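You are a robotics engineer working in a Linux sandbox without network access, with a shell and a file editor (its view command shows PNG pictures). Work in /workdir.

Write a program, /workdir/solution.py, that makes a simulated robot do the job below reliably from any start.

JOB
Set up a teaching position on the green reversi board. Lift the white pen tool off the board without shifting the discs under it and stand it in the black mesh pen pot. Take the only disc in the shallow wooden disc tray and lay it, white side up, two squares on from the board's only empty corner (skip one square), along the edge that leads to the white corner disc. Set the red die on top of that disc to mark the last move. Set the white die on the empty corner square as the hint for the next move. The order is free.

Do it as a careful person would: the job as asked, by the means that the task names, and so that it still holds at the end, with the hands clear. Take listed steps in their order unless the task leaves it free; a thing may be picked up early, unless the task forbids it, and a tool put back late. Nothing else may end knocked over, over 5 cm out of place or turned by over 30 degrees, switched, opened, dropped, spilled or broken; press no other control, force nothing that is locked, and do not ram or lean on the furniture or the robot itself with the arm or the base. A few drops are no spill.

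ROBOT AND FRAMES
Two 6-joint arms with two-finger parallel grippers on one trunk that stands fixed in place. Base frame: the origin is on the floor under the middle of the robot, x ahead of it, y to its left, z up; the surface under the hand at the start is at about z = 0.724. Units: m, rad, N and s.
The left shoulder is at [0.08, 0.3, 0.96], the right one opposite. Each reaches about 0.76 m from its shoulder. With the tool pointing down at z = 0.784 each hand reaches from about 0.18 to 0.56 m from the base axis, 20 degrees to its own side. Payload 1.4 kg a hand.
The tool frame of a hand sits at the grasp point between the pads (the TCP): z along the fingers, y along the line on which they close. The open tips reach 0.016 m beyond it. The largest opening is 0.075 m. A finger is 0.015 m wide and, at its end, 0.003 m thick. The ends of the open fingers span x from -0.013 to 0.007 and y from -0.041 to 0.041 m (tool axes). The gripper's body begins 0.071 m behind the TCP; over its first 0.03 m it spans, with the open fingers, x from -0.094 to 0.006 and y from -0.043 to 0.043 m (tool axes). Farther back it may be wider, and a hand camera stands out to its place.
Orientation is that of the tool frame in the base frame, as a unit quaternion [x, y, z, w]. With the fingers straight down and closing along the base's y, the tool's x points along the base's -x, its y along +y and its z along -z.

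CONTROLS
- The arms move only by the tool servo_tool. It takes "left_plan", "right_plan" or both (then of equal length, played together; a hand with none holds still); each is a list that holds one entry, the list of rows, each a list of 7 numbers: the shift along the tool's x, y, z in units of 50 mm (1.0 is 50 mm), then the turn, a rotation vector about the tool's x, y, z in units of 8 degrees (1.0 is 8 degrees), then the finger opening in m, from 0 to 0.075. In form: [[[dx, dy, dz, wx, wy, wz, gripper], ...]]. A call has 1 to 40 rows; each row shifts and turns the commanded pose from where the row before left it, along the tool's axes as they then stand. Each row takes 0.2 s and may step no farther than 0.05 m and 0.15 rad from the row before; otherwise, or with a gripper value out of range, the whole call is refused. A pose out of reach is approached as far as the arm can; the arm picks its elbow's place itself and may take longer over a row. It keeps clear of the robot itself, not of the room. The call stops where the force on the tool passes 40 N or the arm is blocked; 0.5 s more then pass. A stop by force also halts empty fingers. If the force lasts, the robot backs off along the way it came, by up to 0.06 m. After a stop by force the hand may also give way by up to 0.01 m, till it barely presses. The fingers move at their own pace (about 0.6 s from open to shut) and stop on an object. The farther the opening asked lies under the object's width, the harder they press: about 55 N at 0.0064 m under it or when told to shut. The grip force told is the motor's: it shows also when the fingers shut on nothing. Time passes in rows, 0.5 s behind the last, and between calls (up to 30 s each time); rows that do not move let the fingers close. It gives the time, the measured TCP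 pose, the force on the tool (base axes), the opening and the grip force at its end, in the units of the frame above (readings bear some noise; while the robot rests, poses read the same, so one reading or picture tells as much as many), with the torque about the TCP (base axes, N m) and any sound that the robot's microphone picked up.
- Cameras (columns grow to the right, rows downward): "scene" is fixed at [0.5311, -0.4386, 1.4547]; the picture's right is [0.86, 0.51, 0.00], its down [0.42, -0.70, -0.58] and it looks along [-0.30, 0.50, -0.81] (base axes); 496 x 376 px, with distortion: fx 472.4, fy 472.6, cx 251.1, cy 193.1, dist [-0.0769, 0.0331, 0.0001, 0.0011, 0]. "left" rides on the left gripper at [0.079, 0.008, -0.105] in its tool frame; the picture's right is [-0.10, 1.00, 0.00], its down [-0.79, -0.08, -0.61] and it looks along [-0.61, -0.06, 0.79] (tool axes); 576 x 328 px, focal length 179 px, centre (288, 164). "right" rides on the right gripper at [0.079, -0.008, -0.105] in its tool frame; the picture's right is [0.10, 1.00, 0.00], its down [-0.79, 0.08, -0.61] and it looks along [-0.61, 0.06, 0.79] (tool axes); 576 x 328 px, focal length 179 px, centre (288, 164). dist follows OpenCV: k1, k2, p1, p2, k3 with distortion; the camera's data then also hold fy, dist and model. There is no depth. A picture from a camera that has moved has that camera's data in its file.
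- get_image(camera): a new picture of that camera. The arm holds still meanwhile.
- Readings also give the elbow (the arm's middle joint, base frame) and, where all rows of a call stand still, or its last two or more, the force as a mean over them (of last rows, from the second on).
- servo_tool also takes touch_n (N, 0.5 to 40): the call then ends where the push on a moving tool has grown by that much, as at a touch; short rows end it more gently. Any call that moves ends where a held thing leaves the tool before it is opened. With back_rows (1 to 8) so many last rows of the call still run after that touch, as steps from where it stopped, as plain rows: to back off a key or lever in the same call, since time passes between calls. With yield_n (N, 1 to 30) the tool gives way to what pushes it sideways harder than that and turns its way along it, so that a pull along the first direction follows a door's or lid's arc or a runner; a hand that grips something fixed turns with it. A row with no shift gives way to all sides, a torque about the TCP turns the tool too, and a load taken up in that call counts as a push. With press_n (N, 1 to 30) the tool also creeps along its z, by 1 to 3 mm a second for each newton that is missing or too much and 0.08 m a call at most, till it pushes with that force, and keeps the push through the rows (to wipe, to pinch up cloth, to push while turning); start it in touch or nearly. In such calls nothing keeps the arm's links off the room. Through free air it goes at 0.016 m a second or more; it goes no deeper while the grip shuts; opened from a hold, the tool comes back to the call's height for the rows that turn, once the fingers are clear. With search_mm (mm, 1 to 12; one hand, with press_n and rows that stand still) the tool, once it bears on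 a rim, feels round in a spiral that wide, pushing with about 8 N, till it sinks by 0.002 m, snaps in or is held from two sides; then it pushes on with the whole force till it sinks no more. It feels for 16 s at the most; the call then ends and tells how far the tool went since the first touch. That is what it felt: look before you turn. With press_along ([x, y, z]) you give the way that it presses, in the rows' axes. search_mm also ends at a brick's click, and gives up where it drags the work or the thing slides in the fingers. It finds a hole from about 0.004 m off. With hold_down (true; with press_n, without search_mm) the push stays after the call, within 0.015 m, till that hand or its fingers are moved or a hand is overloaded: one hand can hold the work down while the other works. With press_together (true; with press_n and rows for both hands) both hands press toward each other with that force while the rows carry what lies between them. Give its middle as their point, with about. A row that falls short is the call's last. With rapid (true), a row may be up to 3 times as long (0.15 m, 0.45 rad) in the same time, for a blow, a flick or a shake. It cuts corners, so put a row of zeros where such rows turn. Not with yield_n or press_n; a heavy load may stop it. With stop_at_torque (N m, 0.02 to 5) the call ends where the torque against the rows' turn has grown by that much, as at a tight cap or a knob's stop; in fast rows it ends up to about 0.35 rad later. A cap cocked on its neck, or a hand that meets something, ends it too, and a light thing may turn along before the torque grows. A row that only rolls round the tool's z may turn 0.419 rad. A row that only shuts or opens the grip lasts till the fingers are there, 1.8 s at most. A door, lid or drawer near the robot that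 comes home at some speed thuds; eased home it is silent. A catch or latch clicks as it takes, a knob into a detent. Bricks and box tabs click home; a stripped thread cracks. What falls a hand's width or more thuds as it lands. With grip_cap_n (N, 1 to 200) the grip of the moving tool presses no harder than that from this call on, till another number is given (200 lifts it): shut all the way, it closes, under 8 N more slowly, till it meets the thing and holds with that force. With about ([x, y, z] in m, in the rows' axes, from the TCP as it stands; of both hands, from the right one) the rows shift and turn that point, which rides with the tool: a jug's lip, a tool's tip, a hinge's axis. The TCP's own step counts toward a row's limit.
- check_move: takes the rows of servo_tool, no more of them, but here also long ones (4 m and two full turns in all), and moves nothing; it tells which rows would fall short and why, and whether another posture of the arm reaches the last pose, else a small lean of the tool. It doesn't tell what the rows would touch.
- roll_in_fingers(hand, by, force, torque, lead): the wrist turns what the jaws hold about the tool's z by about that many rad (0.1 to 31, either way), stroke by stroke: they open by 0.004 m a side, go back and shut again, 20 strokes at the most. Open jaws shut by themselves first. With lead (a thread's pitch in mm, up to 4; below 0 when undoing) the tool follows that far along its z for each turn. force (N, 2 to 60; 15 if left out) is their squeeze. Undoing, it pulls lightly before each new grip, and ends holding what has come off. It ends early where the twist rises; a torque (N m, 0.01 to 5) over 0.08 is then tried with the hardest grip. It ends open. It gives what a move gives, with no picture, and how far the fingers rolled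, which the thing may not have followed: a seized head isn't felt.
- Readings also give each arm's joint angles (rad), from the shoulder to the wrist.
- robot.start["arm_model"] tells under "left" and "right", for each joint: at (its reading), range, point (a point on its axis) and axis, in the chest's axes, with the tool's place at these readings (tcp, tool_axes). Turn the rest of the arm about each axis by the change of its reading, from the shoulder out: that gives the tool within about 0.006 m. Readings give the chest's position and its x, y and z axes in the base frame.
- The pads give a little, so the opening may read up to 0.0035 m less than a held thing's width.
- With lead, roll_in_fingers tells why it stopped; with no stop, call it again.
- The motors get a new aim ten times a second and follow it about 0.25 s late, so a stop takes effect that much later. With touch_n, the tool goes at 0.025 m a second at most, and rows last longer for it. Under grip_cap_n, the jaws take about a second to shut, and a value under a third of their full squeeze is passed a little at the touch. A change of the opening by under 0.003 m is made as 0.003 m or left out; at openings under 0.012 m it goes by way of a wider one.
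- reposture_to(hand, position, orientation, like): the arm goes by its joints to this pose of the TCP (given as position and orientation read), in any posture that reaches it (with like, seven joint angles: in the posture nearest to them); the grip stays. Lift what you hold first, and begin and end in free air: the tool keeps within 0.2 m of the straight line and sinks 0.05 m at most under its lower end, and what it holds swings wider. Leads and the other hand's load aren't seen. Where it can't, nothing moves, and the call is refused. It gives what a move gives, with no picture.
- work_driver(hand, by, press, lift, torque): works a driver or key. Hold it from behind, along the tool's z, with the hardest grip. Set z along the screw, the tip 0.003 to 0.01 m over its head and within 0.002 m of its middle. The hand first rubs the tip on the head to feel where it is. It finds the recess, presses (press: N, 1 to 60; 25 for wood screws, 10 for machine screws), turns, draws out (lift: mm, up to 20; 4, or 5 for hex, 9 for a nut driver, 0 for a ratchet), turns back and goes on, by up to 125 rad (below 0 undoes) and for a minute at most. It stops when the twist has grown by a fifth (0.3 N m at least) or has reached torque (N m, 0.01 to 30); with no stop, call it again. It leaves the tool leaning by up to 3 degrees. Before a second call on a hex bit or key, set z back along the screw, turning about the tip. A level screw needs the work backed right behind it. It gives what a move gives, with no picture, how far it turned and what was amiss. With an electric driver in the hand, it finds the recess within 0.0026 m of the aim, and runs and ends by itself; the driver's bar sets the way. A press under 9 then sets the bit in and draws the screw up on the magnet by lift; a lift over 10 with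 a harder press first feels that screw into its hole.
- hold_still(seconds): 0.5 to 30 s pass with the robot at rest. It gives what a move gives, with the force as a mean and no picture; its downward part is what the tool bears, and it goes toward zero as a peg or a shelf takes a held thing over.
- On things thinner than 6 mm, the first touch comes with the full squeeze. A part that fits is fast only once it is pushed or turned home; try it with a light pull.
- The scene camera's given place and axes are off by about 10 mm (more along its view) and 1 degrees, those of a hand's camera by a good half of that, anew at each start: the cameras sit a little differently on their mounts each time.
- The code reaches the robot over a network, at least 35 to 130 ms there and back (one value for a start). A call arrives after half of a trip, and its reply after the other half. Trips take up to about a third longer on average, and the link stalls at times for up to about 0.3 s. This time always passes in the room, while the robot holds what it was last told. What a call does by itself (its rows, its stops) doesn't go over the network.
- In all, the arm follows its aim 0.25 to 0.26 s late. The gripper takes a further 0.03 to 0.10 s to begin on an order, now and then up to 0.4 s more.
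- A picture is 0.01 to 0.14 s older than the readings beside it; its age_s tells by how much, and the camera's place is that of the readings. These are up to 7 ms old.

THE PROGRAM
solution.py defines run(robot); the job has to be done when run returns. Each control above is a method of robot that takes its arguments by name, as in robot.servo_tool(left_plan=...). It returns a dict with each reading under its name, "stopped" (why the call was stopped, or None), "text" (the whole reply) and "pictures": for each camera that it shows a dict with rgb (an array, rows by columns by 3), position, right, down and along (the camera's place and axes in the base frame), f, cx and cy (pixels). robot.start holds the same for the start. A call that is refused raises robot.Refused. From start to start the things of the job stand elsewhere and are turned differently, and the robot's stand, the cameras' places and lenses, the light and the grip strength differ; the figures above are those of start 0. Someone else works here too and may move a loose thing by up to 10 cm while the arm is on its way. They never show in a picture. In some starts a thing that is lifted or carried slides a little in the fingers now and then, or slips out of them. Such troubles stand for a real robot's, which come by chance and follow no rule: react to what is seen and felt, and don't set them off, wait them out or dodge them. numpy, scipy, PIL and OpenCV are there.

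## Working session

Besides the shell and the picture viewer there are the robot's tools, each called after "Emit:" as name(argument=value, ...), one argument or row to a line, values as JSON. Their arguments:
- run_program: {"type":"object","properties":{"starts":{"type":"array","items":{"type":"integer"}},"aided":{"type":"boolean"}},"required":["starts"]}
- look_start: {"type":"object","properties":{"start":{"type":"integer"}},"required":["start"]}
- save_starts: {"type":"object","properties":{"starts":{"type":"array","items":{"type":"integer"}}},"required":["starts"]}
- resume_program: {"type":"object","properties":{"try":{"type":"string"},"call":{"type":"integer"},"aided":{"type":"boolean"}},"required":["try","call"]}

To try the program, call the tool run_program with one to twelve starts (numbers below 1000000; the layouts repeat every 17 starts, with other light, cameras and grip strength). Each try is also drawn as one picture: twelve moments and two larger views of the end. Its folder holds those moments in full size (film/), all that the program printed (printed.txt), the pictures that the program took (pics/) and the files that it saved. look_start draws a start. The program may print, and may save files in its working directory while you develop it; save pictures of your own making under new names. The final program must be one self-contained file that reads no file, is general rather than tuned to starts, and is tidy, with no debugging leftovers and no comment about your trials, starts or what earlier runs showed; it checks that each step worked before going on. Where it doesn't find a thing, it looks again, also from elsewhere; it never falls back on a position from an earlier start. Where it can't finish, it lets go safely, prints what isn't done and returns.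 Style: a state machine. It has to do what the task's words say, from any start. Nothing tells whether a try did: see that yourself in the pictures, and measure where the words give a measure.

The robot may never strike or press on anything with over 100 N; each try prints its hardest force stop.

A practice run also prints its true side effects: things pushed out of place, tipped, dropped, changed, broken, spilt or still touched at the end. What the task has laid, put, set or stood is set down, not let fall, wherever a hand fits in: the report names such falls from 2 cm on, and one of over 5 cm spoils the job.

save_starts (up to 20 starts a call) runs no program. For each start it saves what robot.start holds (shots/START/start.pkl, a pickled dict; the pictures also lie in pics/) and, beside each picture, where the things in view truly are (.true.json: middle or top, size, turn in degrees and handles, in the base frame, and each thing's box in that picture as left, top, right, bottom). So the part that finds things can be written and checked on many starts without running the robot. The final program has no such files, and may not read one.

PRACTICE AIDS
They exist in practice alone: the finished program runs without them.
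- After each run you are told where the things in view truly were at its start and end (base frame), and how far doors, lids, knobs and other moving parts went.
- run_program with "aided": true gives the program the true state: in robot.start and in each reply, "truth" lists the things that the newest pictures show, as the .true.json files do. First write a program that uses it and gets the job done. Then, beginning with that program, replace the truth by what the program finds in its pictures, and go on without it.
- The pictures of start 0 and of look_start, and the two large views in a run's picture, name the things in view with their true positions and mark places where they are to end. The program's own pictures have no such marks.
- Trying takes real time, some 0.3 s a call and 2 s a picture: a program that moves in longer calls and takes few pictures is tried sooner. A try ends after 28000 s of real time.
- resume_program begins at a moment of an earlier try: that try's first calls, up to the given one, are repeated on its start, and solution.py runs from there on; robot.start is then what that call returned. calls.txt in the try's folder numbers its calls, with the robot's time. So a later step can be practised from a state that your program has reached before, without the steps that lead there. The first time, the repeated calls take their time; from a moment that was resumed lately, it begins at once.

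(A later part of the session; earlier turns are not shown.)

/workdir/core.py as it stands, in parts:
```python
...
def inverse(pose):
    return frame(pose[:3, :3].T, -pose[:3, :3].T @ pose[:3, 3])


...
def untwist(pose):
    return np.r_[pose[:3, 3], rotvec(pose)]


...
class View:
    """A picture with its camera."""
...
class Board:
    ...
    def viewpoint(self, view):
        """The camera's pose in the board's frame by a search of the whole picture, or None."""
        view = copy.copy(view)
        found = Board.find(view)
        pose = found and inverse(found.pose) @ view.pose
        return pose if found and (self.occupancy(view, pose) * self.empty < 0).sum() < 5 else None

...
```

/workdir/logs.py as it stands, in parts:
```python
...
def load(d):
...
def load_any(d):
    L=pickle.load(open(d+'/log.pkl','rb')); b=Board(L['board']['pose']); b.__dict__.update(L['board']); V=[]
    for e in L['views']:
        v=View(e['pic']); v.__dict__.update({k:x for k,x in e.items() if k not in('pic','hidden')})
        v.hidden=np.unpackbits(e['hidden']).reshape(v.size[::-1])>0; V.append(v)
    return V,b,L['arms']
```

Emit:
run_program(
  starts=[2001,2002,2003,2004,2005,2006,2007,2008,2009,2010,2011,2012],
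)

```text
start 2001: the program ran to its end; ended at 396 s after 214 calls; force stops 0; side effects: none; picture: runs/029_start2001/film.png
truly, at the start (base frame, m): pen tool middle [0.469, -0.211, 0.76], turned -90.0 degrees; pen pot top [0.53, 0.29, 0.728], turned -90.0 degrees; reversi disc middle [0.44, 0.15, 0.733], turned -90.0 degrees; board square a six top [0.507, -0.043, 0.748], turned -90.0 degrees; dice middle [0.578, 0.157, 0.732], turned -69.0 degrees; dice middle [0.527, 0.032, 0.732], turned -105.0 degrees; board square a eight top [0.423, -0.043, 0.748], turned -90.0 degrees; disc tray middle [0.44, 0.15, 0.733], turned -90.0 degrees; reversi disc middle [0.425, -0.339, 0.751], turned 88.0 degrees; pencil middle [0.547, 0.29, 0.801], turned -90.0 degrees; reversi disc middle [0.423, -0.294, 0.751], turned 51.0 degrees; pen pot middle [0.53, 0.29, 0.773], turned -90.0 degrees; reversi disc middle [0.466, -0.34, 0.751], turned -77.0 degrees; reversi disc middle [0.421, -0.253, 0.751], turned -23.0 degrees; reversi disc middle [0.465, -0.297, 0.751], turned 14.0 degrees; reversi disc middle [0.51, -0.337, 0.751], turned -114.0 degrees
truly, at the end (base frame, m): pen tool middle [0.53, 0.291, 0.788], turned 28.0 degrees; pen pot top [0.53, 0.29, 0.728], turned -90.0 degrees; reversi disc middle [0.512, -0.043, 0.751], turned -40.0 degrees; board square a six top [0.507, -0.043, 0.748], turned -90.0 degrees; dice middle [0.513, -0.043, 0.762], turned -147.0 degrees; dice middle [0.424, -0.044, 0.756], turned 169.0 degrees; board square a eight top [0.423, -0.043, 0.748], turned -90.0 degrees; reversi disc middle [0.425, -0.339, 0.751], turned 88.0 degrees; reversi disc middle [0.423, -0.294, 0.751], turned 51.0 degrees; reversi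 disc middle [0.466, -0.34, 0.751], turned -77.0 degrees; reversi disc middle [0.421, -0.253, 0.751], turned -23.0 degrees; reversi disc middle [0.465, -0.297, 0.751], turned 14.0 degrees; reversi disc middle [0.424, -0.21, 0.751], turned -60.0 degrees; reversi disc middle [0.467, -0.251, 0.751], turned -134.0 degrees; reversi disc middle [0.51, -0.337, 0.751], turned -114.0 degrees; reversi disc middle [0.507, -0.295, 0.751], turned -97.0 degrees
The position is set up.

start 2002: the program ran to its end; ended at 396 s after 212 calls; force stops 0; side effects: none; picture: runs/029_start2002/film.png
truly, at the start (base frame, m): pen tool middle [0.469, -0.261, 0.76], turned -90.0 degrees; pen pot top [0.53, 0.24, 0.728], turned -90.0 degrees; reversi disc middle [0.44, 0.1, 0.733], turned -90.0 degrees; board square a six top [0.507, -0.093, 0.748], turned -90.0 degrees; dice middle [0.572, 0.087, 0.732], turned 50.0 degrees; dice middle [0.522, 0.156, 0.732], turned -110.0 degrees; board square a eight top [0.423, -0.093, 0.748], turned -90.0 degrees; pencil middle [0.547, 0.24, 0.801], turned -90.0 degrees; pen pot middle [0.53, 0.24, 0.773], turned -90.0 degrees; disc tray middle [0.44, 0.1, 0.733], turned -90.0 degrees; reversi disc middle [0.425, -0.389, 0.751], turned 88.0 degrees; reversi disc middle [0.423, -0.344, 0.751], turned 51.0 degrees; reversi disc middle [0.466, -0.39, 0.751], turned -77.0 degrees; reversi disc middle [0.421, -0.303, 0.751], turned -23.0 degrees; reversi disc middle [0.465, -0.347, 0.751], turned 14.0 degrees; reversi disc middle [0.424, -0.26, 0.751], turned -60.0 degrees
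truly, at the end (base frame, m): pen tool middle [0.525, 0.256, 0.787], turned 31.0 degrees; pen pot top [0.524, 0.254, 0.728], turned -85.0 degrees; reversi disc middle [0.506, -0.094, 0.751], turned -27.0 degrees; board square a six top [0.507, -0.093, 0.748], turned -90.0 degrees; dice middle [0.505, -0.093, 0.762], turned 50.0 degrees; dice middle [0.422, -0.091, 0.756], turned 134.0 degrees; board square a eight top [0.423, -0.093, 0.748], turned -90.0 degrees; reversi disc middle [0.425, -0.389, 0.751], turned 88.0 degrees; reversi disc middle [0.423, -0.344, 0.751], turned 51.0 degrees; reversi disc middle [0.421, -0.303, 0.751], turned -23.0 degrees; reversi disc middle [0.466, -0.39, 0.751], turned -77.0 degrees; reversi disc middle [0.424, -0.26, 0.751], turned -60.0 degrees; reversi disc middle [0.465, -0.347, 0.751], turned 14.0 degrees; reversi disc middle [0.467, -0.301, 0.751], turned -134.0 degrees; reversi disc middle [0.421, -0.218, 0.751], turned -171.0 degrees; reversi disc middle [0.465, -0.259, 0.751], turned 115.0 degrees
Trouble: the white die isn't where it was.
Trouble: something is in the left hand's way.
The position is set up.

start 2003: the program ran to its end; ended at 361 s after 203 calls; force stops 0; side effects: none; picture: runs/029_start2003/film.png
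truly, at the start (base frame, m): pen tool middle [0.419, -0.211, 0.76], turned -90.0 degrees; reversi disc middle [0.39, 0.15, 0.733], turned -90.0 degrees; board square a six top [0.457, -0.043, 0.748], turned -90.0 degrees; dice middle [0.5, 0.21, 0.732], turned 30.0 degrees; dice middle [0.552, 0.176, 0.732], turned -7.0 degrees; board square a eight top [0.373, -0.043, 0.748], turned -90.0 degrees; reversi disc middle [0.375, -0.339, 0.751], turned 88.0 degrees; disc tray middle [0.39, 0.15, 0.733], turned -90.0 degrees; reversi disc middle [0.416, -0.34, 0.751], turned -77.0 degrees; pencil middle [0.497, 0.29, 0.801], turned -90.0 degrees; reversi disc middle [0.46, -0.337, 0.751], turned -114.0 degrees; pen pot middle [0.48, 0.29, 0.773], turned -90.0 degrees; reversi disc middle [0.373, -0.294, 0.751], turned 51.0 degrees; reversi disc middle [0.415, -0.297, 0.751], turned 14.0 degrees; reversi disc middle [0.5, -0.338, 0.751], turned -151.0 degrees; reversi disc middle [0.457, -0.295, 0.751], turned -97.0 degrees
truly, at the end (base frame, m): pen tool middle [0.483, 0.286, 0.787], turned 41.0 degrees; pen pot top [0.48, 0.29, 0.728], turned -90.0 degrees; reversi disc middle [0.457, -0.042, 0.751], turned -37.0 degrees; board square a six top [0.457, -0.043, 0.748], turned -90.0 degrees; dice middle [0.457, -0.042, 0.762], turned -42.0 degrees; dice middle [0.371, -0.044, 0.756], turned -110.0 degrees; board square a eight top [0.373, -0.043, 0.748], turned -90.0 degrees; reversi disc middle [0.375, -0.339, 0.751], turned 88.0 degrees; reversi disc middle [0.373, -0.294, 0.751], turned 51.0 degrees; reversi disc middle [0.416, -0.34, 0.751], turned -77.0 degrees; reversi disc middle [0.371, -0.253, 0.751], turned -23.0 degrees; reversi disc middle [0.415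, -0.297, 0.751], turned 14.0 degrees; reversi disc middle [0.417, -0.251, 0.751], turned -134.0 degrees; reversi disc middle [0.46, -0.337, 0.751], turned -114.0 degrees; reversi disc middle [0.374, -0.211, 0.751], turned -60.0 degrees; reversi disc middle [0.457, -0.295, 0.751], turned -97.0 degrees
Trouble: stopped in row 5 (right hand): the held thing left the tool; the commanded pose is now the measured one.
The position is set up.

start 2004: the program ran to its end; ended at 338 s after 182 calls; force stops 0; side effects: none; picture: runs/029_start2004/film.png
truly, at the start (base frame, m): pen tool middle [0.419, -0.161, 0.76], turned -90.0 degrees; pen pot top [0.48, 0.34, 0.728], turned -90.0 degrees; reversi disc middle [0.39, 0.2, 0.733], turned -90.0 degrees; board square a six top [0.457, 0.007, 0.748], turned -90.0 degrees; dice middle [0.533, 0.113, 0.732], turned 38.0 degrees; dice middle [0.502, 0.247, 0.732], turned 142.0 degrees; board square a eight top [0.373, 0.007, 0.748], turned -90.0 degrees; reversi disc middle [0.372, -0.079, 0.751], turned 78.0 degrees; disc tray middle [0.39, 0.2, 0.733], turned -90.0 degrees; reversi disc middle [0.371, -0.118, 0.751], turned -171.0 degrees; reversi disc middle [0.415, -0.033, 0.751], turned 179.0 degrees; reversi disc middle [0.413, -0.077, 0.751], turned -70.0 degrees; pencil middle [0.497, 0.34, 0.801], turned -90.0 degrees; reversi disc middle [0.374, -0.16, 0.751], turned -60.0 degrees; reversi disc middle [0.414, -0.12, 0.751], turned 41.0 degrees; pen pot middle [0.48, 0.34, 0.773], turned -90.0 degrees
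truly, at the end (base frame, m): pen tool middle [0.477, 0.337, 0.785], turned 40.0 degrees; pen pot top [0.48, 0.34, 0.728], turned -90.0 degrees; reversi disc middle [0.456, 0.007, 0.751], turned -146.0 degrees; board square a six top [0.457, 0.007, 0.748], turned -90.0 degrees; dice middle [0.456, 0.006, 0.762], turned 53.0 degrees; dice middle [0.374, 0.007, 0.756], turned 47.0 degrees; board square a eight top [0.373, 0.007, 0.748], turned -90.0 degrees; reversi disc middle [0.375, -0.289, 0.751], turned 88.0 degrees; reversi disc middle [0.373, -0.244, 0.751], turned 51.0 degrees; reversi disc middle [0.416, -0.29, 0.751], turned -77.0 degrees; pencil middle [0.496, 0.333, 0.801], turned -88.0 degrees; pen pot middle [0.48, 0.34, 0.773], turned -90.0 degrees; reversi disc middle [0.415, -0.247, 0.751], turned 14.0 degrees; reversi disc middle [0.371, -0.203, 0.751], turned -23.0 degrees; reversi disc middle [0.46, -0.287, 0.751], turned -114.0 degrees; reversi disc middle [0.417, -0.201, 0.751], turned -134.0 degrees
The position is set up.

start 2005: the program ran to its end; ended at 347 s after 188 calls; force stops 0; side effects: none; picture: runs/029_start2005/film.png
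truly, at the start (base frame, m): pen tool middle [0.419, -0.261, 0.76], turned -90.0 degrees; pen pot top [0.48, 0.24, 0.728], turned -90.0 degrees; reversi disc middle [0.39, 0.1, 0.733], turned -90.0 degrees; board square a six top [0.457, -0.093, 0.748], turned -90.0 degrees; dice middle [0.554, 0.083, 0.732], turned -1.0 degrees; dice middle [0.513, -0.014, 0.732], turned 160.0 degrees; board square a eight top [0.373, -0.093, 0.748], turned -90.0 degrees; reversi disc middle [0.415, -0.133, 0.751], turned 179.0 degrees; reversi disc middle [0.372, -0.179, 0.751], turned 78.0 degrees; reversi disc middle [0.413, -0.176, 0.751], turned -70.0 degrees; reversi disc middle [0.371, -0.218, 0.751], turned -171.0 degrees; reversi disc middle [0.457, -0.176, 0.751], turned 142.0 degrees; disc tray middle [0.39, 0.1, 0.733], turned -90.0 degrees; reversi disc middle [0.414, -0.22, 0.751], turned 41.0 degrees; pencil middle [0.497, 0.24, 0.801], turned -90.0 degrees; reversi disc middle [0.461, -0.218, 0.751], turned -144.0 degrees
truly, at the end (base frame, m): pen tool middle [0.481, 0.241, 0.787], turned 25.0 degrees; pen pot top [0.48, 0.24, 0.728], turned -90.0 degrees; reversi disc middle [0.456, -0.098, 0.751], turned -22.0 degrees; board square a six top [0.457, -0.093, 0.748], turned -90.0 degrees; dice middle [0.453, -0.095, 0.762], turned -45.0 degrees; dice middle [0.372, -0.093, 0.756], turned -166.0 degrees; board square a eight top [0.373, -0.093, 0.748], turned -90.0 degrees; reversi disc middle [0.375, -0.388, 0.751], turned 88.0 degrees; reversi disc middle [0.373, -0.344, 0.751], turned 51.0 degrees; reversi disc middle [0.371, -0.303, 0.751], turned -23.0 degrees; reversi disc middle [0.416, -0.389, 0.751], turned -77.0 degrees; reversi disc middle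 [0.415, -0.347, 0.751], turned 14.0 degrees; reversi disc middle [0.374, -0.26, 0.751], turned -60.0 degrees; reversi disc middle [0.417, -0.301, 0.751], turned -134.0 degrees; reversi disc middle [0.46, -0.387, 0.751], turned -114.0 degrees; reversi disc middle [0.457, -0.345, 0.751], turned -97.0 degrees
The position is set up.

start 2006: the program ran to its end; ended at 1002 s after 572 calls; force stops 0; side effects: none; picture: runs/029_start2006/film.png
truly, at the start (base frame, m): pen tool middle [0.369, -0.161, 0.76], turned -90.0 degrees; pen pot top [0.43, 0.34, 0.728], turned -90.0 degrees; reversi disc middle [0.34, 0.2, 0.733], turned -90.0 degrees; board square a six top [0.407, 0.007, 0.748], turned -90.0 degrees; dice middle [0.487, 0.119, 0.732], turned -64.0 degrees; dice middle [0.426, 0.247, 0.732], turned -36.0 degrees; board square a eight top [0.323, 0.007, 0.748], turned -90.0 degrees; pencil middle [0.447, 0.34, 0.801], turned -90.0 degrees; reversi disc middle [0.322, -0.079, 0.751], turned 78.0 degrees; pen pot middle [0.43, 0.34, 0.773], turned -90.0 degrees; reversi disc middle [0.365, -0.033, 0.751], turned 179.0 degrees; reversi disc middle [0.363, -0.077, 0.751], turned -70.0 degrees; reversi disc middle [0.321, -0.118, 0.751], turned -171.0 degrees; reversi disc middle [0.364, -0.12, 0.751], turned 41.0 degrees; reversi disc middle [0.407, -0.076, 0.751], turned 142.0 degrees; reversi disc middle [0.324, -0.16, 0.751], turned -60.0 degrees
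truly, at the end (base frame, m): pen tool middle [0.434, 0.343, 0.788], turned -29.0 degrees; pen pot top [0.432, 0.343, 0.728], turned -89.0 degrees; reversi disc middle [0.408, 0.007, 0.751], turned -34.0 degrees; board square a six top [0.408, 0.006, 0.748], turned -90.0 degrees; dice middle [0.409, 0.004, 0.762], turned -41.0 degrees; dice middle [0.321, 0.008, 0.756], turned -160.0 degrees; board square a eight top [0.324, 0.007, 0.748], turned -90.0 degrees; pencil middle [0.446, 0.355, 0.801], turned -78.0 degrees; reversi disc middle [0.325, -0.289, 0.751], turned 88.0 degrees; reversi disc middle [0.367, -0.29, 0.751], turned -77.0 degrees; pen pot middle [0.432, 0.343, 0.773], turned -89.0 degrees; reversi disc middle [0.324, -0.244, 0.751], turned 51.0 degrees; reversi disc middle [0.366, -0.247, 0.751], turned 14.0 degrees; reversi disc middle [0.41, -0.287, 0.751], turned -114.0 degrees; reversi disc middle [0.322, -0.204, 0.751], turned -23.0 degrees; reversi disc middle [0.407, -0.245, 0.751], turned -97.0 degrees
Trouble: the red die isn't where it was.
Trouble: something is in the left hand's way.
Trouble: something is in the left hand's way.
Trouble: the board isn't where it was.
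Trouble: something is in the left hand's way.
Trouble: the board isn't where it was.
Trouble: something is in the left hand's way.
Trouble: the board isn't where it was.
Trouble: the board isn't where it was.
Trouble: the board isn't where it was.
The position is set up.

start 2007: the program ran to its end; ended at 338 s after 183 calls; force stops 0; side effects: none; picture: runs/029_start2007/film.png
truly, at the start (base frame, m): pen tool middle [0.419, -0.211, 0.76], turned -90.0 degrees; pen pot top [0.48, 0.29, 0.728], turned -90.0 degrees; reversi disc middle [0.39, 0.15, 0.733], turned -90.0 degrees; board square a six top [0.457, -0.043, 0.748], turned -90.0 degrees; dice middle [0.541, 0.059, 0.732], turned -10.0 degrees; dice middle [0.558, 0.12, 0.732], turned -113.0 degrees; board square a eight top [0.373, -0.043, 0.748], turned -90.0 degrees; reversi disc middle [0.372, -0.129, 0.751], turned 78.0 degrees; reversi disc middle [0.371, -0.168, 0.751], turned -171.0 degrees; reversi disc middle [0.415, -0.083, 0.751], turned 179.0 degrees; reversi disc middle [0.413, -0.127, 0.751], turned -70.0 degrees; reversi disc middle [0.374, -0.21, 0.751], turned -60.0 degrees; reversi disc middle [0.414, -0.17, 0.751], turned 41.0 degrees; reversi disc middle [0.457, -0.126, 0.751], turned 142.0 degrees; disc tray middle [0.39, 0.15, 0.733], turned -90.0 degrees; reversi disc middle [0.415, -0.209, 0.751], turned 115.0 degrees
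truly, at the end (base frame, m): pen tool middle [0.476, 0.289, 0.785], turned 24.0 degrees; pen pot top [0.48, 0.29, 0.728], turned -90.0 degrees; reversi disc middle [0.459, -0.044, 0.751], turned -153.0 degrees; board square a six top [0.457, -0.043, 0.748], turned -90.0 degrees; dice middle [0.459, -0.044, 0.762], turned -43.0 degrees; dice middle [0.37, -0.043, 0.756], turned -80.0 degrees; board square a eight top [0.373, -0.043, 0.748], turned -90.0 degrees; reversi disc middle [0.375, -0.339, 0.751], turned 88.0 degrees; reversi disc middle [0.373, -0.294, 0.751], turned 51.0 degrees; reversi disc middle [0.416, -0.34, 0.751], turned -77.0 degrees; reversi disc middle [0.415, -0.297, 0.751], turned 14.0 degrees; reversi disc middle [0.371, -0.253, 0.751], turned -23.0 degrees; pencil middle [0.495, 0.281, 0.801], turned -84.0 degrees; reversi disc middle [0.46, -0.337, 0.751], turned -114.0 degrees; reversi disc middle [0.417, -0.251, 0.751], turned -134.0 degrees; reversi disc middle [0.457, -0.295, 0.751], turned -97.0 degrees
The position is set up.

start 2008: the program ran to its end; ended at 363 s after 190 calls; force stops 0; side effects: none; picture: runs/029_start2008/film.png
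truly, at the start (base frame, m): pen tool middle [0.369, -0.211, 0.76], turned -90.0 degrees; pen pot top [0.43, 0.29, 0.728], turned -90.0 degrees; reversi disc middle [0.34, 0.15, 0.733], turned -90.0 degrees; board square a six top [0.407, -0.043, 0.748], turned -90.0 degrees; dice middle [0.47, 0.198, 0.732], turned 134.0 degrees; dice middle [0.428, 0.15, 0.732], turned 129.0 degrees; board square a eight top [0.323, -0.043, 0.748], turned -90.0 degrees; pencil middle [0.447, 0.29, 0.801], turned -90.0 degrees; pen pot middle [0.43, 0.29, 0.773], turned -90.0 degrees; disc tray middle [0.34, 0.15, 0.733], turned -90.0 degrees; hand gel cap middle [0.558, 0.17, 0.805], turned -70.0 degrees; reversi disc middle [0.322, -0.129, 0.751], turned 78.0 degrees; reversi disc middle [0.365, -0.083, 0.751], turned 179.0 degrees; hand gel bottle middle [0.558, 0.17, 0.764], turned -70.0 degrees; reversi disc middle [0.363, -0.127, 0.751], turned -70.0 degrees; reversi disc middle [0.321, -0.168, 0.751], turned -171.0 degrees
truly, at the end (base frame, m): pen tool middle [0.43, 0.292, 0.788], turned 26.0 degrees; pen pot top [0.43, 0.29, 0.728], turned -90.0 degrees; reversi disc middle [0.406, -0.043, 0.751], turned -156.0 degrees; board square a six top [0.407, -0.043, 0.748], turned -90.0 degrees; dice middle [0.403, -0.042, 0.762], turned 45.0 degrees; dice middle [0.325, -0.041, 0.756], turned -23.0 degrees; board square a eight top [0.323, -0.043, 0.748], turned -90.0 degrees; reversi disc middle [0.325, -0.339, 0.751], turned 88.0 degrees; reversi disc middle [0.323, -0.294, 0.751], turned 51.0 degrees; reversi disc middle [0.366, -0.34, 0.751], turned -77.0 degrees; reversi disc middle [0.321, -0.253, 0.751], turned -23.0 degrees; reversi disc middle [0.365, -0.297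, 0.751], turned 14.0 degrees; reversi disc middle [0.367, -0.251, 0.751], turned -134.0 degrees; reversi disc middle [0.41, -0.337, 0.751], turned -114.0 degrees; reversi disc middle [0.324, -0.21, 0.751], turned -60.0 degrees; reversi disc middle [0.407, -0.295, 0.751], turned -97.0 degrees
The position is set up.

start 2009: the program ran to its end; ended at 403 s after 220 calls; force stops 0; side effects: none; picture: runs/029_start2009/film.png
truly, at the start (base frame, m): pen tool middle [0.469, -0.211, 0.76], turned -90.0 degrees; pen pot top [0.53, 0.29, 0.728], turned -90.0 degrees; reversi disc middle [0.44, 0.15, 0.733], turned -90.0 degrees; board square a six top [0.507, -0.043, 0.748], turned -90.0 degrees; dice middle [0.597, 0.194, 0.732], turned -26.0 degrees; dice middle [0.538, 0.146, 0.732], turned 115.0 degrees; board square a eight top [0.423, -0.043, 0.748], turned -90.0 degrees; reversi disc middle [0.425, -0.339, 0.751], turned 88.0 degrees; reversi disc middle [0.466, -0.34, 0.751], turned -77.0 degrees; reversi disc middle [0.423, -0.294, 0.751], turned 51.0 degrees; reversi disc middle [0.51, -0.337, 0.751], turned -114.0 degrees; reversi disc middle [0.465, -0.297, 0.751], turned 14.0 degrees; reversi disc middle [0.421, -0.253, 0.751], turned -23.0 degrees; reversi disc middle [0.507, -0.295, 0.751], turned -97.0 degrees; reversi disc middle [0.55, -0.338, 0.751], turned -151.0 degrees; reversi disc middle [0.467, -0.251, 0.751], turned -134.0 degrees
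truly, at the end (base frame, m): pen tool middle [0.529, 0.287, 0.785], turned 51.0 degrees; pen pot top [0.53, 0.29, 0.728], turned -90.0 degrees; reversi disc middle [0.508, -0.041, 0.751], turned -41.0 degrees; board square a six top [0.507, -0.043, 0.748], turned -90.0 degrees; dice middle [0.508, -0.04, 0.762], turned -63.0 degrees; dice middle [0.423, -0.042, 0.756], turned 89.0 degrees; board square a eight top [0.423, -0.043, 0.748], turned -90.0 degrees; reversi disc middle [0.425, -0.339, 0.751], turned 88.0 degrees; reversi disc middle [0.423, -0.294, 0.751], turned 51.0 degrees; reversi disc middle [0.421, -0.253, 0.751], turned -23.0 degrees; reversi disc middle [0.466, -0.34, 0.751], turned -77.0 degrees; reversi disc middle [0.465, -0.297, 0.751], turned 14.0 degrees; reversi disc middle [0.424, -0.21, 0.751], turned -60.0 degrees; reversi disc middle [0.467, -0.251, 0.751], turned -134.0 degrees; pencil middle [0.546, 0.279, 0.802], turned -89.0 degrees; reversi disc middle [0.51, -0.337, 0.751], turned -114.0 degrees
Trouble: the red die isn't where it was.
The position is set up.

start 2010: the program ran to its end; ended at 391 s after 199 calls; force stops 0; side effects: none; picture: runs/029_start2010/film.png
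truly, at the start (base frame, m): pen tool middle [0.469, -0.161, 0.76], turned -90.0 degrees; pen pot top [0.53, 0.34, 0.728], turned -90.0 degrees; reversi disc middle [0.44, 0.2, 0.733], turned -90.0 degrees; board square a six top [0.507, 0.007, 0.748], turned -90.0 degrees; dice middle [0.566, 0.094, 0.732], turned -126.0 degrees; dice middle [0.551, 0.148, 0.732], turned 61.0 degrees; board square a eight top [0.423, 0.007, 0.748], turned -90.0 degrees; reversi disc middle [0.425, -0.289, 0.751], turned 88.0 degrees; reversi disc middle [0.466, -0.289, 0.751], turned -77.0 degrees; reversi disc middle [0.51, -0.287, 0.751], turned -114.0 degrees; reversi disc middle [0.424, -0.244, 0.751], turned 51.0 degrees; reversi disc middle [0.465, -0.247, 0.751], turned 14.0 degrees; disc tray middle [0.44, 0.2, 0.733], turned -90.0 degrees; reversi disc middle [0.55, -0.288, 0.751], turned -151.0 degrees; reversi disc middle [0.507, -0.245, 0.751], turned -97.0 degrees; reversi disc middle [0.421, -0.203, 0.751], turned -23.0 degrees
truly, at the end (base frame, m): pen tool middle [0.53, 0.334, 0.785], turned 33.0 degrees; pen pot top [0.53, 0.34, 0.728], turned -90.0 degrees; reversi disc middle [0.507, 0.008, 0.751], turned -126.0 degrees; board square a six top [0.507, 0.007, 0.748], turned -90.0 degrees; dice middle [0.506, 0.008, 0.762], turned -124.0 degrees; dice middle [0.419, 0.006, 0.756], turned 110.0 degrees; board square a eight top [0.423, 0.007, 0.748], turned -90.0 degrees; reversi disc middle [0.425, -0.289, 0.751], turned 88.0 degrees; reversi disc middle [0.424, -0.244, 0.751], turned 51.0 degrees; reversi disc middle [0.467, -0.29, 0.751], turned -77.0 degrees; reversi disc middle [0.421, -0.203, 0.751], turned -23.0 degrees; pencil middle [0.545,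 0.326, 0.802], turned -84.0 degrees; reversi disc middle [0.465, -0.247, 0.751], turned 14.0 degrees; pen pot middle [0.53, 0.34, 0.773], turned -90.0 degrees; reversi disc middle [0.51, -0.287, 0.751], turned -114.0 degrees; disc tray middle [0.441, 0.2, 0.733], turned -90.0 degrees
Trouble: the disc isn't where it was.
The position is set up.

start 2011: the program ran to its end; ended at 388 s after 197 calls; force stops 0; side effects: none; picture: runs/029_start2011/film.png
truly, at the start (base frame, m): pen tool middle [0.469, -0.211, 0.76], turned -90.0 degrees; pen pot top [0.53, 0.29, 0.728], turned -90.0 degrees; reversi disc middle [0.44, 0.15, 0.733], turned -90.0 degrees; board square a six top [0.507, -0.043, 0.748], turned -90.0 degrees; dice middle [0.421, 0.031, 0.732], turned -73.0 degrees; dice middle [0.521, 0.155, 0.732], turned 110.0 degrees; board square a eight top [0.423, -0.043, 0.748], turned -90.0 degrees; reversi disc middle [0.422, -0.129, 0.751], turned 78.0 degrees; reversi disc middle [0.421, -0.168, 0.751], turned -171.0 degrees; reversi disc middle [0.465, -0.083, 0.751], turned 179.0 degrees; reversi disc middle [0.463, -0.127, 0.751], turned -70.0 degrees; reversi disc middle [0.424, -0.21, 0.751], turned -60.0 degrees; reversi disc middle [0.464, -0.17, 0.751], turned 41.0 degrees; reversi disc middle [0.507, -0.126, 0.751], turned 142.0 degrees; reversi disc middle [0.465, -0.209, 0.751], turned 115.0 degrees; reversi disc middle [0.421, -0.253, 0.751], turned -23.0 degrees
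truly, at the end (base frame, m): pen tool middle [0.529, 0.293, 0.788], turned 30.0 degrees; pen pot top [0.53, 0.29, 0.728], turned -90.0 degrees; reversi disc middle [0.509, -0.044, 0.751], turned -167.0 degrees; board square a six top [0.507, -0.043, 0.748], turned -90.0 degrees; dice middle [0.507, -0.044, 0.762], turned -37.0 degrees; dice middle [0.422, -0.043, 0.756], turned 106.0 degrees; board square a eight top [0.423, -0.043, 0.748], turned -90.0 degrees; reversi disc middle [0.425, -0.339, 0.751], turned 88.0 degrees; reversi disc middle [0.423, -0.294, 0.751], turned 51.0 degrees; reversi disc middle [0.421, -0.253, 0.751], turned -23.0 degrees; reversi disc middle [0.466, -0.34, 0.751], turned -77.0 degrees; reversi disc middle [0.465, -0.297, 0.751], turned 14.0 degrees; reversi disc middle [0.424, -0.21, 0.751], turned -60.0 degrees; reversi disc middle [0.467, -0.251, 0.751], turned -134.0 degrees; reversi disc middle [0.51, -0.337, 0.751], turned -114.0 degrees; reversi disc middle [0.507, -0.295, 0.751], turned -97.0 degrees
Trouble: the disc isn't where it was.
The position is set up.

start 2012: the program ran to its end; ended at 318 s after 179 calls; force stops 0; side effects: none; picture: runs/029_start2012/film.png
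truly, at the start (base frame, m): pen tool middle [0.369, -0.211, 0.76], turned -90.0 degrees; pen pot top [0.43, 0.29, 0.728], turned -90.0 degrees; reversi disc middle [0.34, 0.15, 0.733], turned -90.0 degrees; board square a six top [0.407, -0.043, 0.748], turned -90.0 degrees; dice middle [0.443, 0.162, 0.732], turned -69.0 degrees; dice middle [0.486, 0.134, 0.732], turned 9.0 degrees; board square a eight top [0.323, -0.043, 0.748], turned -90.0 degrees; reversi disc middle [0.325, -0.339, 0.751], turned 88.0 degrees; reversi disc middle [0.366, -0.34, 0.751], turned -77.0 degrees; reversi disc middle [0.323, -0.294, 0.751], turned 51.0 degrees; reversi disc middle [0.41, -0.337, 0.751], turned -114.0 degrees; reversi disc middle [0.365, -0.297, 0.751], turned 14.0 degrees; disc tray middle [0.34, 0.15, 0.733], turned -90.0 degrees; pencil middle [0.447, 0.29, 0.801], turned -90.0 degrees; reversi disc middle [0.321, -0.253, 0.751], turned -23.0 degrees; reversi disc middle [0.407, -0.295, 0.751], turned -97.0 degrees
truly, at the end (base frame, m): pen tool middle [0.449, 0.304, 0.791], turned 167.0 degrees; pen pot top [0.43, 0.29, 0.728], turned -90.0 degrees; reversi disc middle [0.409, -0.042, 0.751], turned -14.0 degrees; board square a six top [0.407, -0.043, 0.748], turned -90.0 degrees; dice middle [0.41, -0.045, 0.762], turned -136.0 degrees; dice middle [0.326, -0.047, 0.756], turned -94.0 degrees; board square a eight top [0.323, -0.043, 0.748], turned -90.0 degrees; reversi disc middle [0.325, -0.339, 0.751], turned 88.0 degrees; reversi disc middle [0.323, -0.294, 0.751], turned 51.0 degrees; reversi disc middle [0.366, -0.34, 0.751], turned -77.0 degrees; reversi disc middle [0.365, -0.297, 0.751], turned 14.0 degrees; reversi disc middle [0.321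, -0.253, 0.751], turned -23.0 degrees; pencil middle [0.448, 0.29, 0.801], turned -90.0 degrees; reversi disc middle [0.41, -0.337, 0.751], turned -114.0 degrees; reversi disc middle [0.367, -0.251, 0.751], turned -134.0 degrees; reversi disc middle [0.407, -0.295, 0.751], turned -97.0 degrees
The position is set up.
```

View /workdir/runs/029_start2006/film.png

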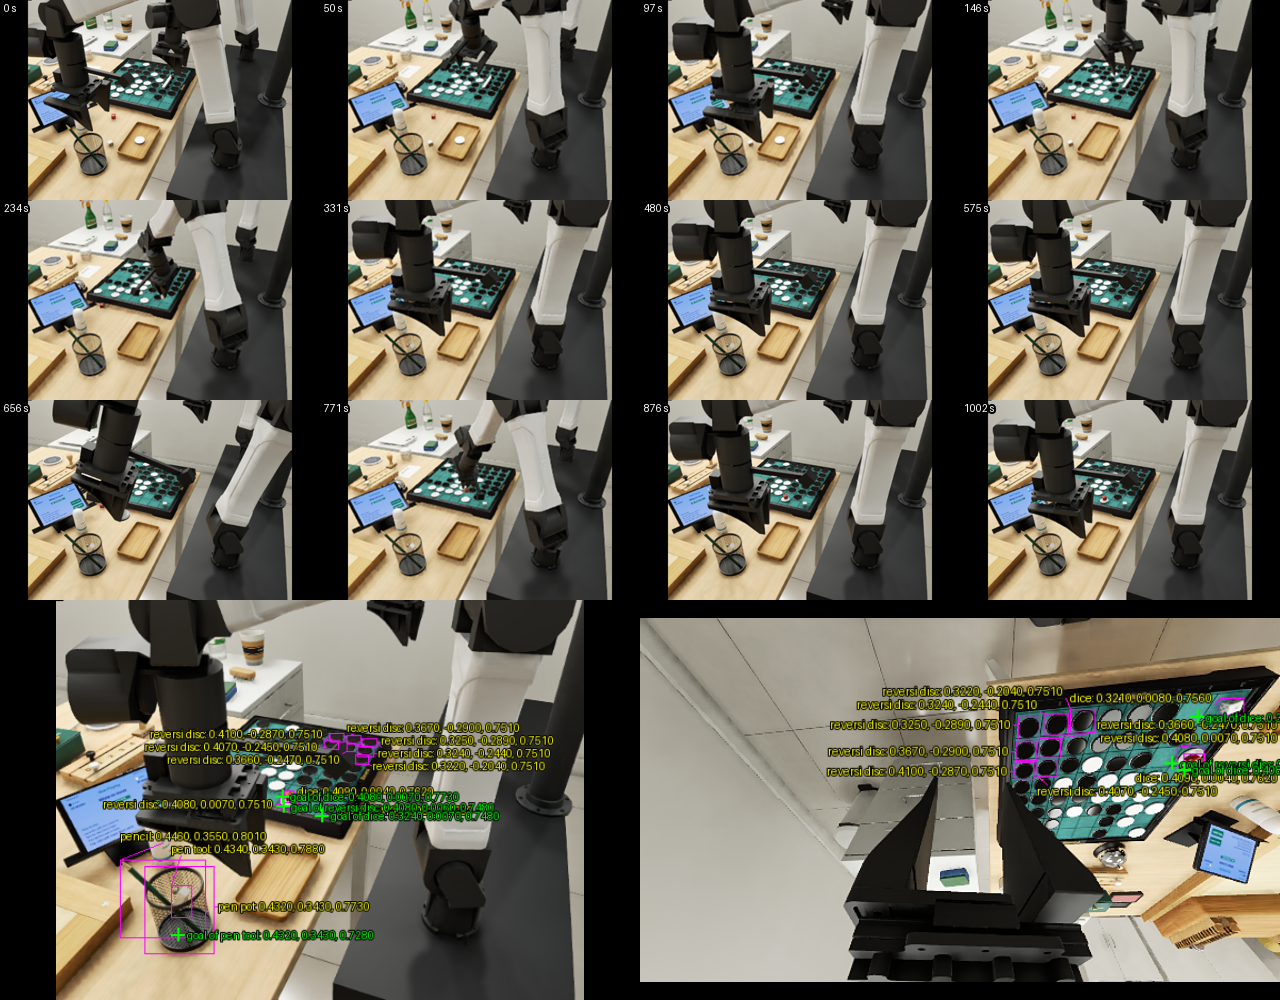

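View /workdir/runs/029_start2002/film.png

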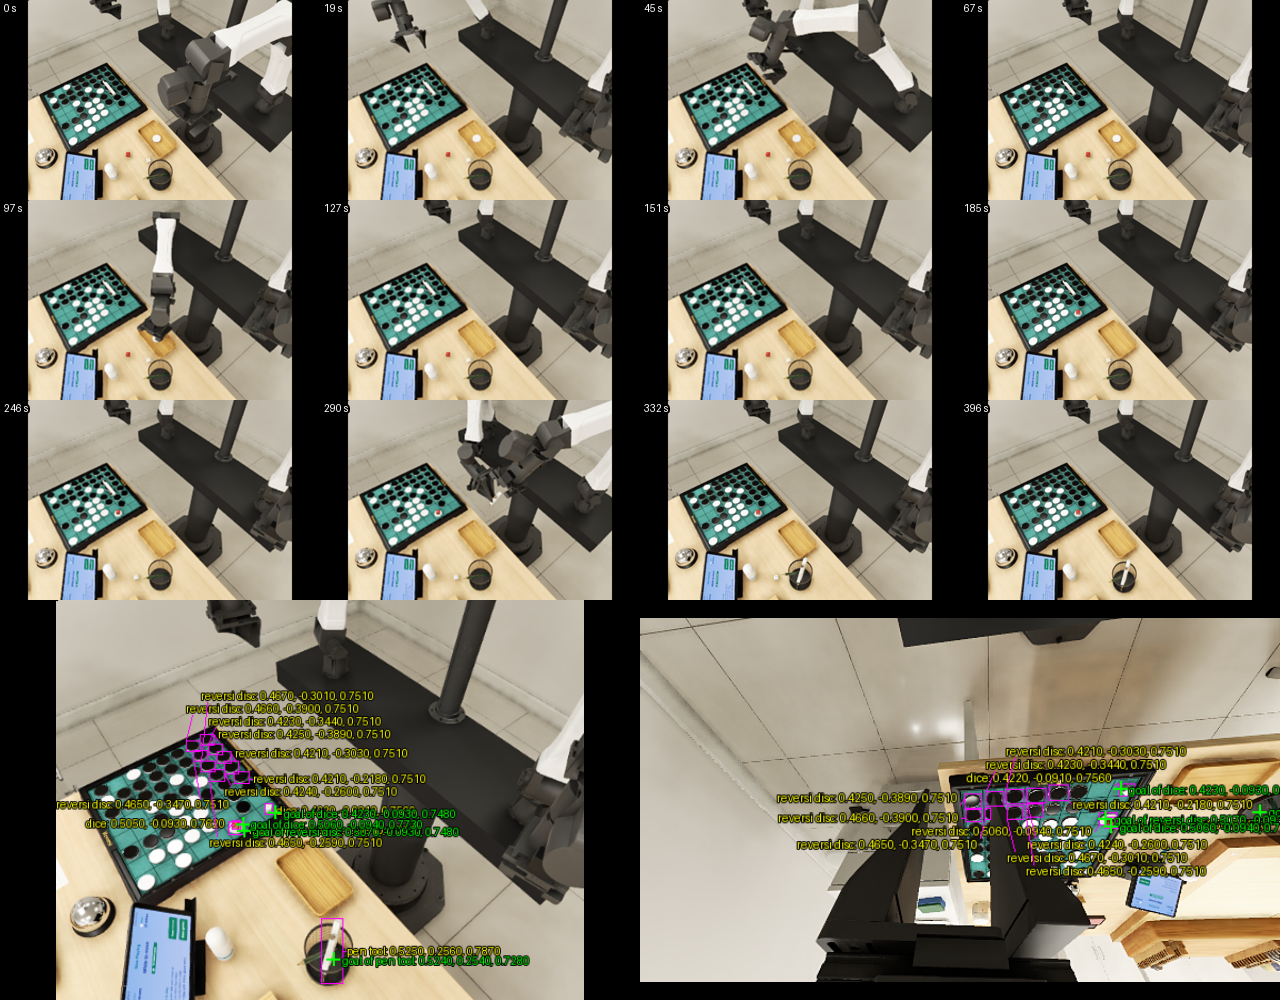

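```bash
cd /workdir && cp solution.py fallback_029.py && cp -r src src_029 && ls runs/029_start2006/pics | grep png | tr '\n' ' ' | cut -c1-3000; echo; head -c 700 runs/029_start2006/pics/$(ls runs/029_start2006/pics | grep left.json | sed -n 20p); echo; sed -n 1,5p runs/029_start2006/calls.txt
```

```text
000_left.png 000_right.png 000_scene.png 004_scene.png 006_right.png 009_right.png 012_right.png 015_right.png 018_right.png 022_left.png 024_left.png 027_left.png 030_left.png 033_left.png 035_left.png 038_scene.png 040_left.png 043_left.png 045_left.png 049_right.png 052_right.png 058_left.png 060_left.png 076_left.png 078_left.png 080_left.png 089_scene.png 091_left.png 093_left.png 096_left.png 099_right.png 104_left.png 108_scene.png 110_left.png 112_left.png 114_left.png 118_left.png 120_left.png 128_scene.png 130_left.png 132_left.png 134_left.png 138_left.png 140_left.png 149_left.png 151_left.png 159_scene.png 161_left.png 163_left.png 165_left.png 170_right.png 172_right.png 196_scene.png 197_left.png 211_scene.png 213_left.png 215_left.png 217_left.png 222_left.png 224_left.png 230_scene.png 232_left.png 234_left.png 236_left.png 241_right.png 243_right.png 253_scene.png 255_left.png 257_left.png 259_left.png 263_right.png 266_right.png 276_right.png 278_right.png 280_scene.png 282_left.png 284_left.png 286_left.png 289_right.png 291_right.png 299_scene.png 301_left.png 303_left.png 305_left.png 309_left.png 311_left.png 320_scene.png 322_left.png 324_left.png 326_left.png 330_right.png 332_right.png 342_right.png 344_right.png 346_right.png 353_scene.png 355_left.png 357_left.png 359_left.png 363_right.png 365_right.png 374_right.png 376_right.png 378_right.png 384_scene.png 386_left.png 388_left.png 390_left.png 393_left.png 395_left.png 403_left.png 405_left.png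 408_scene.png 410_right.png 412_right.png 414_right.png 417_left.png 419_left.png 421_left.png 427_scene.png 429_left.png 431_left.png 433_left.png 436_left.png 438_left.png 446_scene.png 448_left.png 450_left.png 452_left.png 455_left.png 457_left.png 469_left.png 471_left.png 473_scene.png 475_right.png 477_right.png 479_right.png 482_left.png 484_left.png 491_scene.png 493_left.png 495_left.png 497_left.png 500_left.png 502_left.png 510_left.png 512_left.png 514_scene.png 516_right.png 518_right.png 520_right.png 523_left.png 525_left.png 532_scene.png 534_left.png 536_left.png 538_left.png 541_left.png 543_left.png 552_left.png 554_left.png 556_scene.png 558_right.png 560_right.png 562_right.png 565_left.png 567_left.png 569_left.png 577_scene.png 579_left.png 581_left.png 583_left.png 586_left.png 588_left.png 598_left.png 600_left.png 602_left.png 608_scene.png 610_left.png 612_left.png 614_left.png 

{"position": [0.3122, 0.3294, 1.0607], "right": [0.0935, 0.9956, 0.0063], "down": [0.7511, -0.0748, 0.6559], "along": [0.6535, -0.0566, -0.7548], "f": 179.0, "cx": 288.0, "cy": 164.0, "age_s": 0.087}
1 4.8 s servo_tool
2 7.0 s servo_tool
3 7.0 s get_image
4 10.1 s servo_tool
5 10.2 s get_image
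```

```bash
cd /workdir && cat > an76.py <<'E'
import cv2,numpy as np,glob,sys
d=sys.argv[1]; T=[]
for n in sys.argv[2:]:
    f=glob.glob(f'{d}/pics/{int(n):03d}_*.png')[0]; im=cv2.imread(f); im=cv2.resize(im,(576,328)) if im.shape[1]!=576 else im
    cv2.putText(im,f.split('/')[-1][:-4],(3,16),0,0.6,(0,255,255),2); T.append(im)
while len(T)%3: T.append(0*T[0])
cv2.imwrite('v/m.png',np.vstack([np.hstack(T[i:i+3]) for i in range(0,len(T),3)]))
E
python3 an76.py runs/029_start2006 104 118 120 138 140 149 151 222 224 241 243 263 266 276 278
```

```text
(no output)
```

View /workdir/v/m.png

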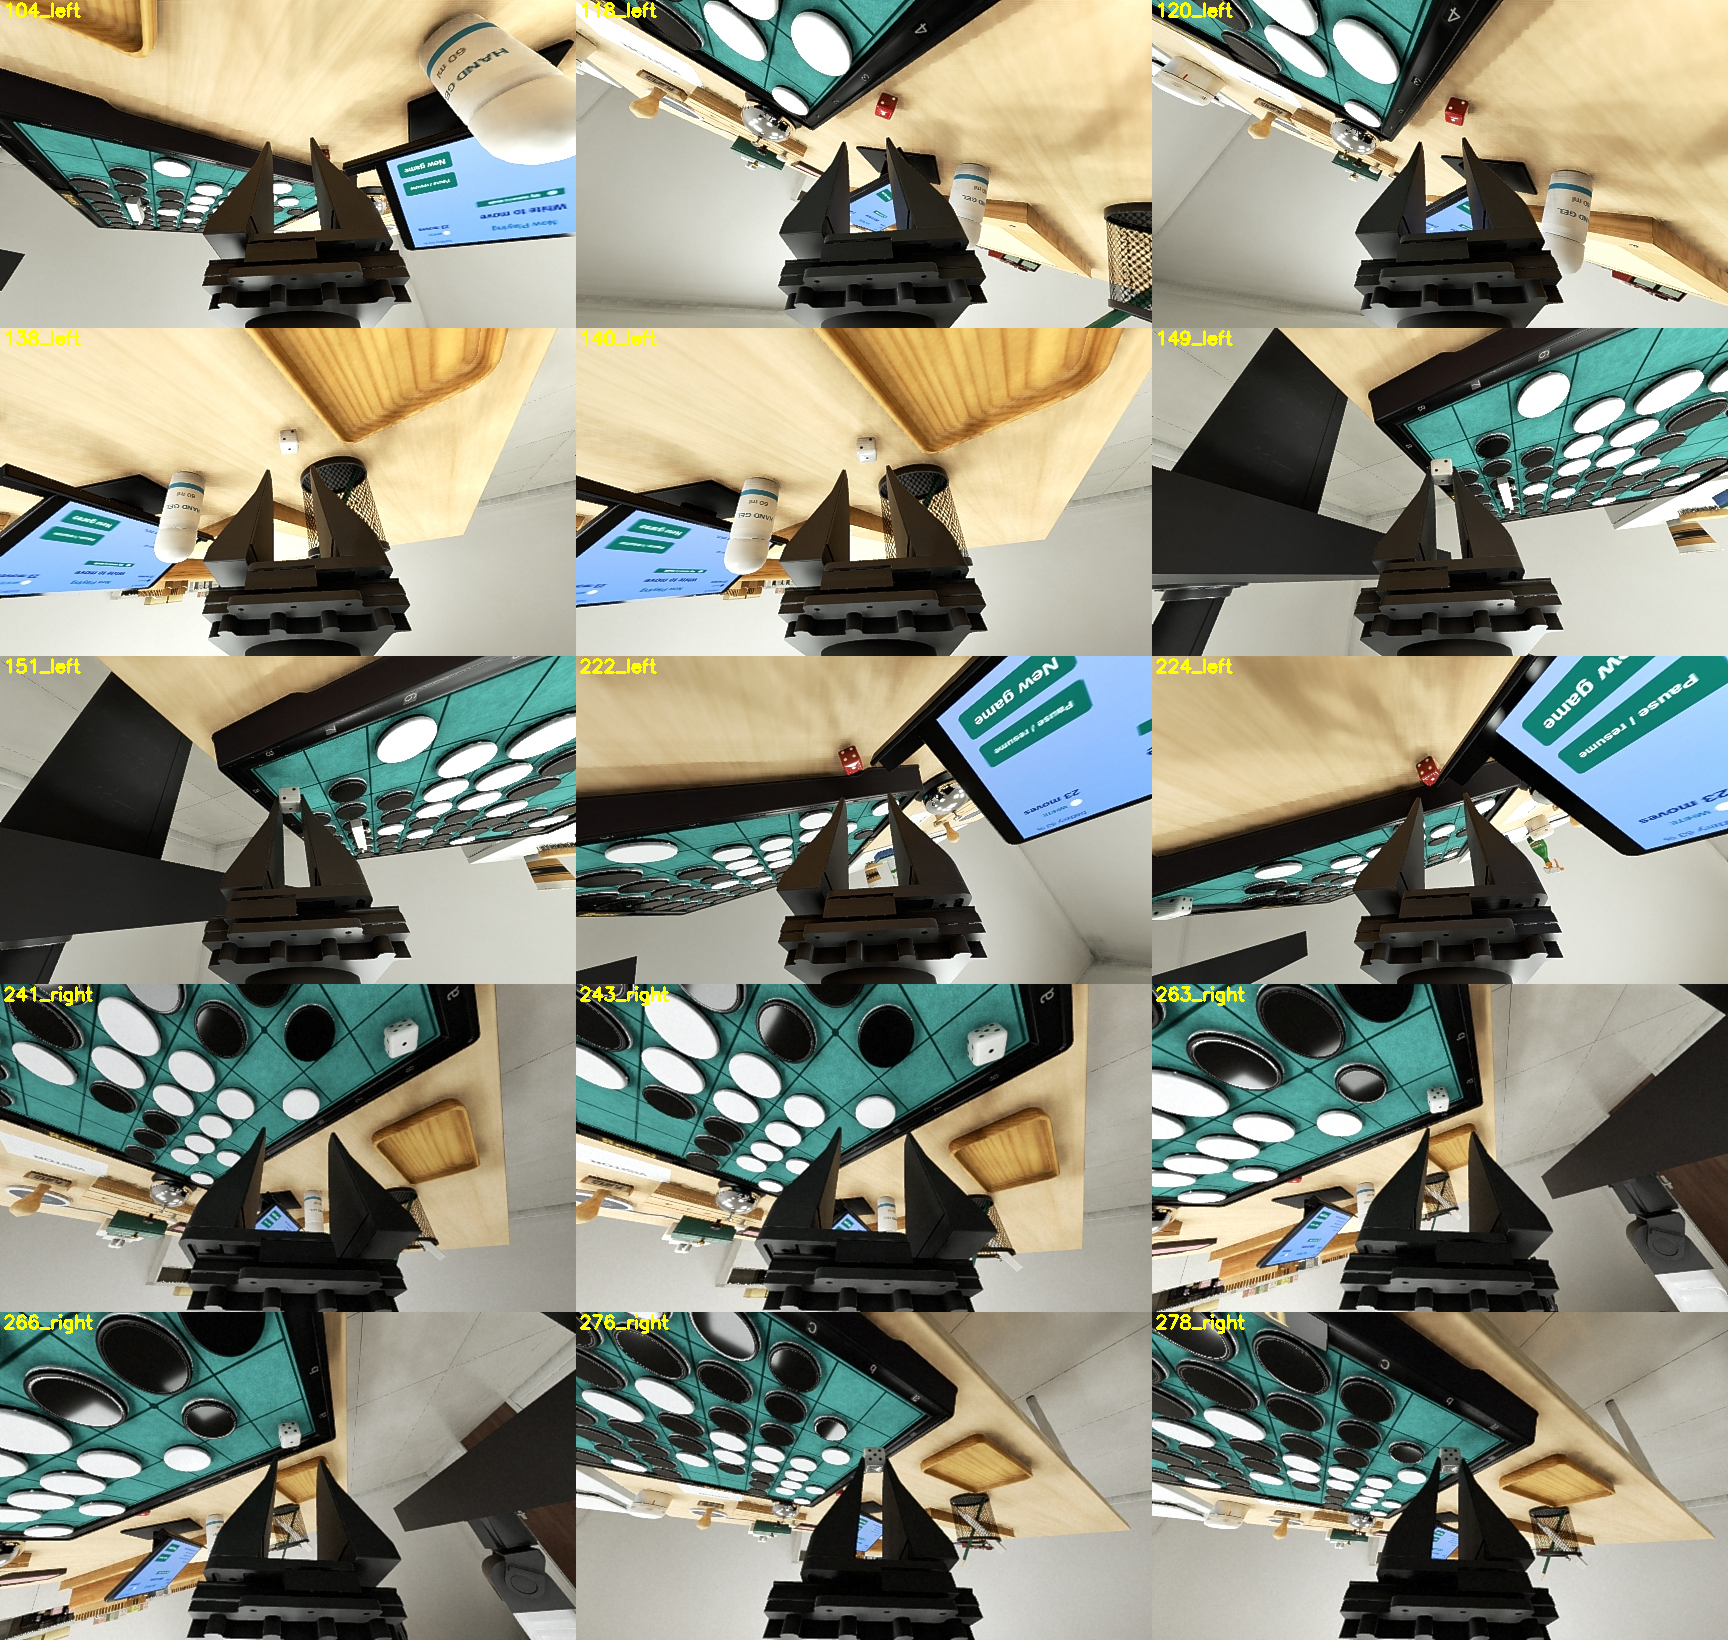

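```bash
cd /workdir && cat > an77.py <<'E'
from logs import *
import json
def pic(f):
    p=json.load(open(f[:-4]+'.json')); p['rgb']=cv2.imread(f)[...,::-1].copy(); return p
d=sys.argv[1]
V,b,A=load_any('runs/028_start1054')
F=sorted(glob.glob(d+'/pics/*_scene.png'))[1:]
first=None; T=[]
for f in F:
    v=View(pic(f)); vp=b.viewpoint(v)
    if first is None: first=vp
    print(f[-13:-10], None if vp is None else untwist(first@inverse(vp))*[1e3,1e3,1e3,57.3,57.3,57.3])
E
python3 an77.py runs/029_start2006; python3 an76.py runs/029_start2006 4 38 211 230 253 280 299 320 353
```

```text
004 [ 0. -0. -0.  0.  0.  0.]
038 [ 0.1 -1.  -0.3  0.1 -0.1 -0. ]
089 [ 0.  -5.   0.1 -0.1  0.1 -0. ]
108 [-0.4 -5.2  0.6 -0.4  0.1 -0.3]
128 [ 0.1 -5.1  0.1 -0.3  0.1 -0.2]
159 None
196 [ -2.8 -15.4   4.2  -0.2   0.7  -0.1]
211 None
230 [ -2.7 -18.    4.2  -0.7   0.7  -0.3]
253 [ -2.4 -19.1   3.9  -0.8   0.5  -0.4]
280 [ 0.9 -4.7 -1.  -0.4 -0.2 -0.2]
299 [ -2.8 -20.4   4.4  -1.    0.4  -0.6]
320 [-0.8 -7.1  1.4 -0.3  0.4 -0.2]
353 [ -2.3 -25.1   4.1  -1.4   0.2  -0.9]
384 [ -1.8 -12.3   3.3  -0.9   0.4  -0.6]
408 None
427 [ 1.3 -5.6 -1.  -0.3 -0.  -0.3]
446 [ 0.4 -6.3  0.4 -0.3  0.2 -0.3]
473 None
491 [ 0.8 -6.7 -0.  -0.4 -0.1 -0.3]
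514 [-9.2  2.5 14.3 -3.   2.1 -1.9]
532 [ 0.6 -6.2  0.5 -0.4 -0.  -0.3]
556 None
577 [ -1.7 -22.8   4.4  -1.    0.4  -0.6]
608 [ 0.8 -2.5 -0.2  0.  -0.1 -0.2]
```

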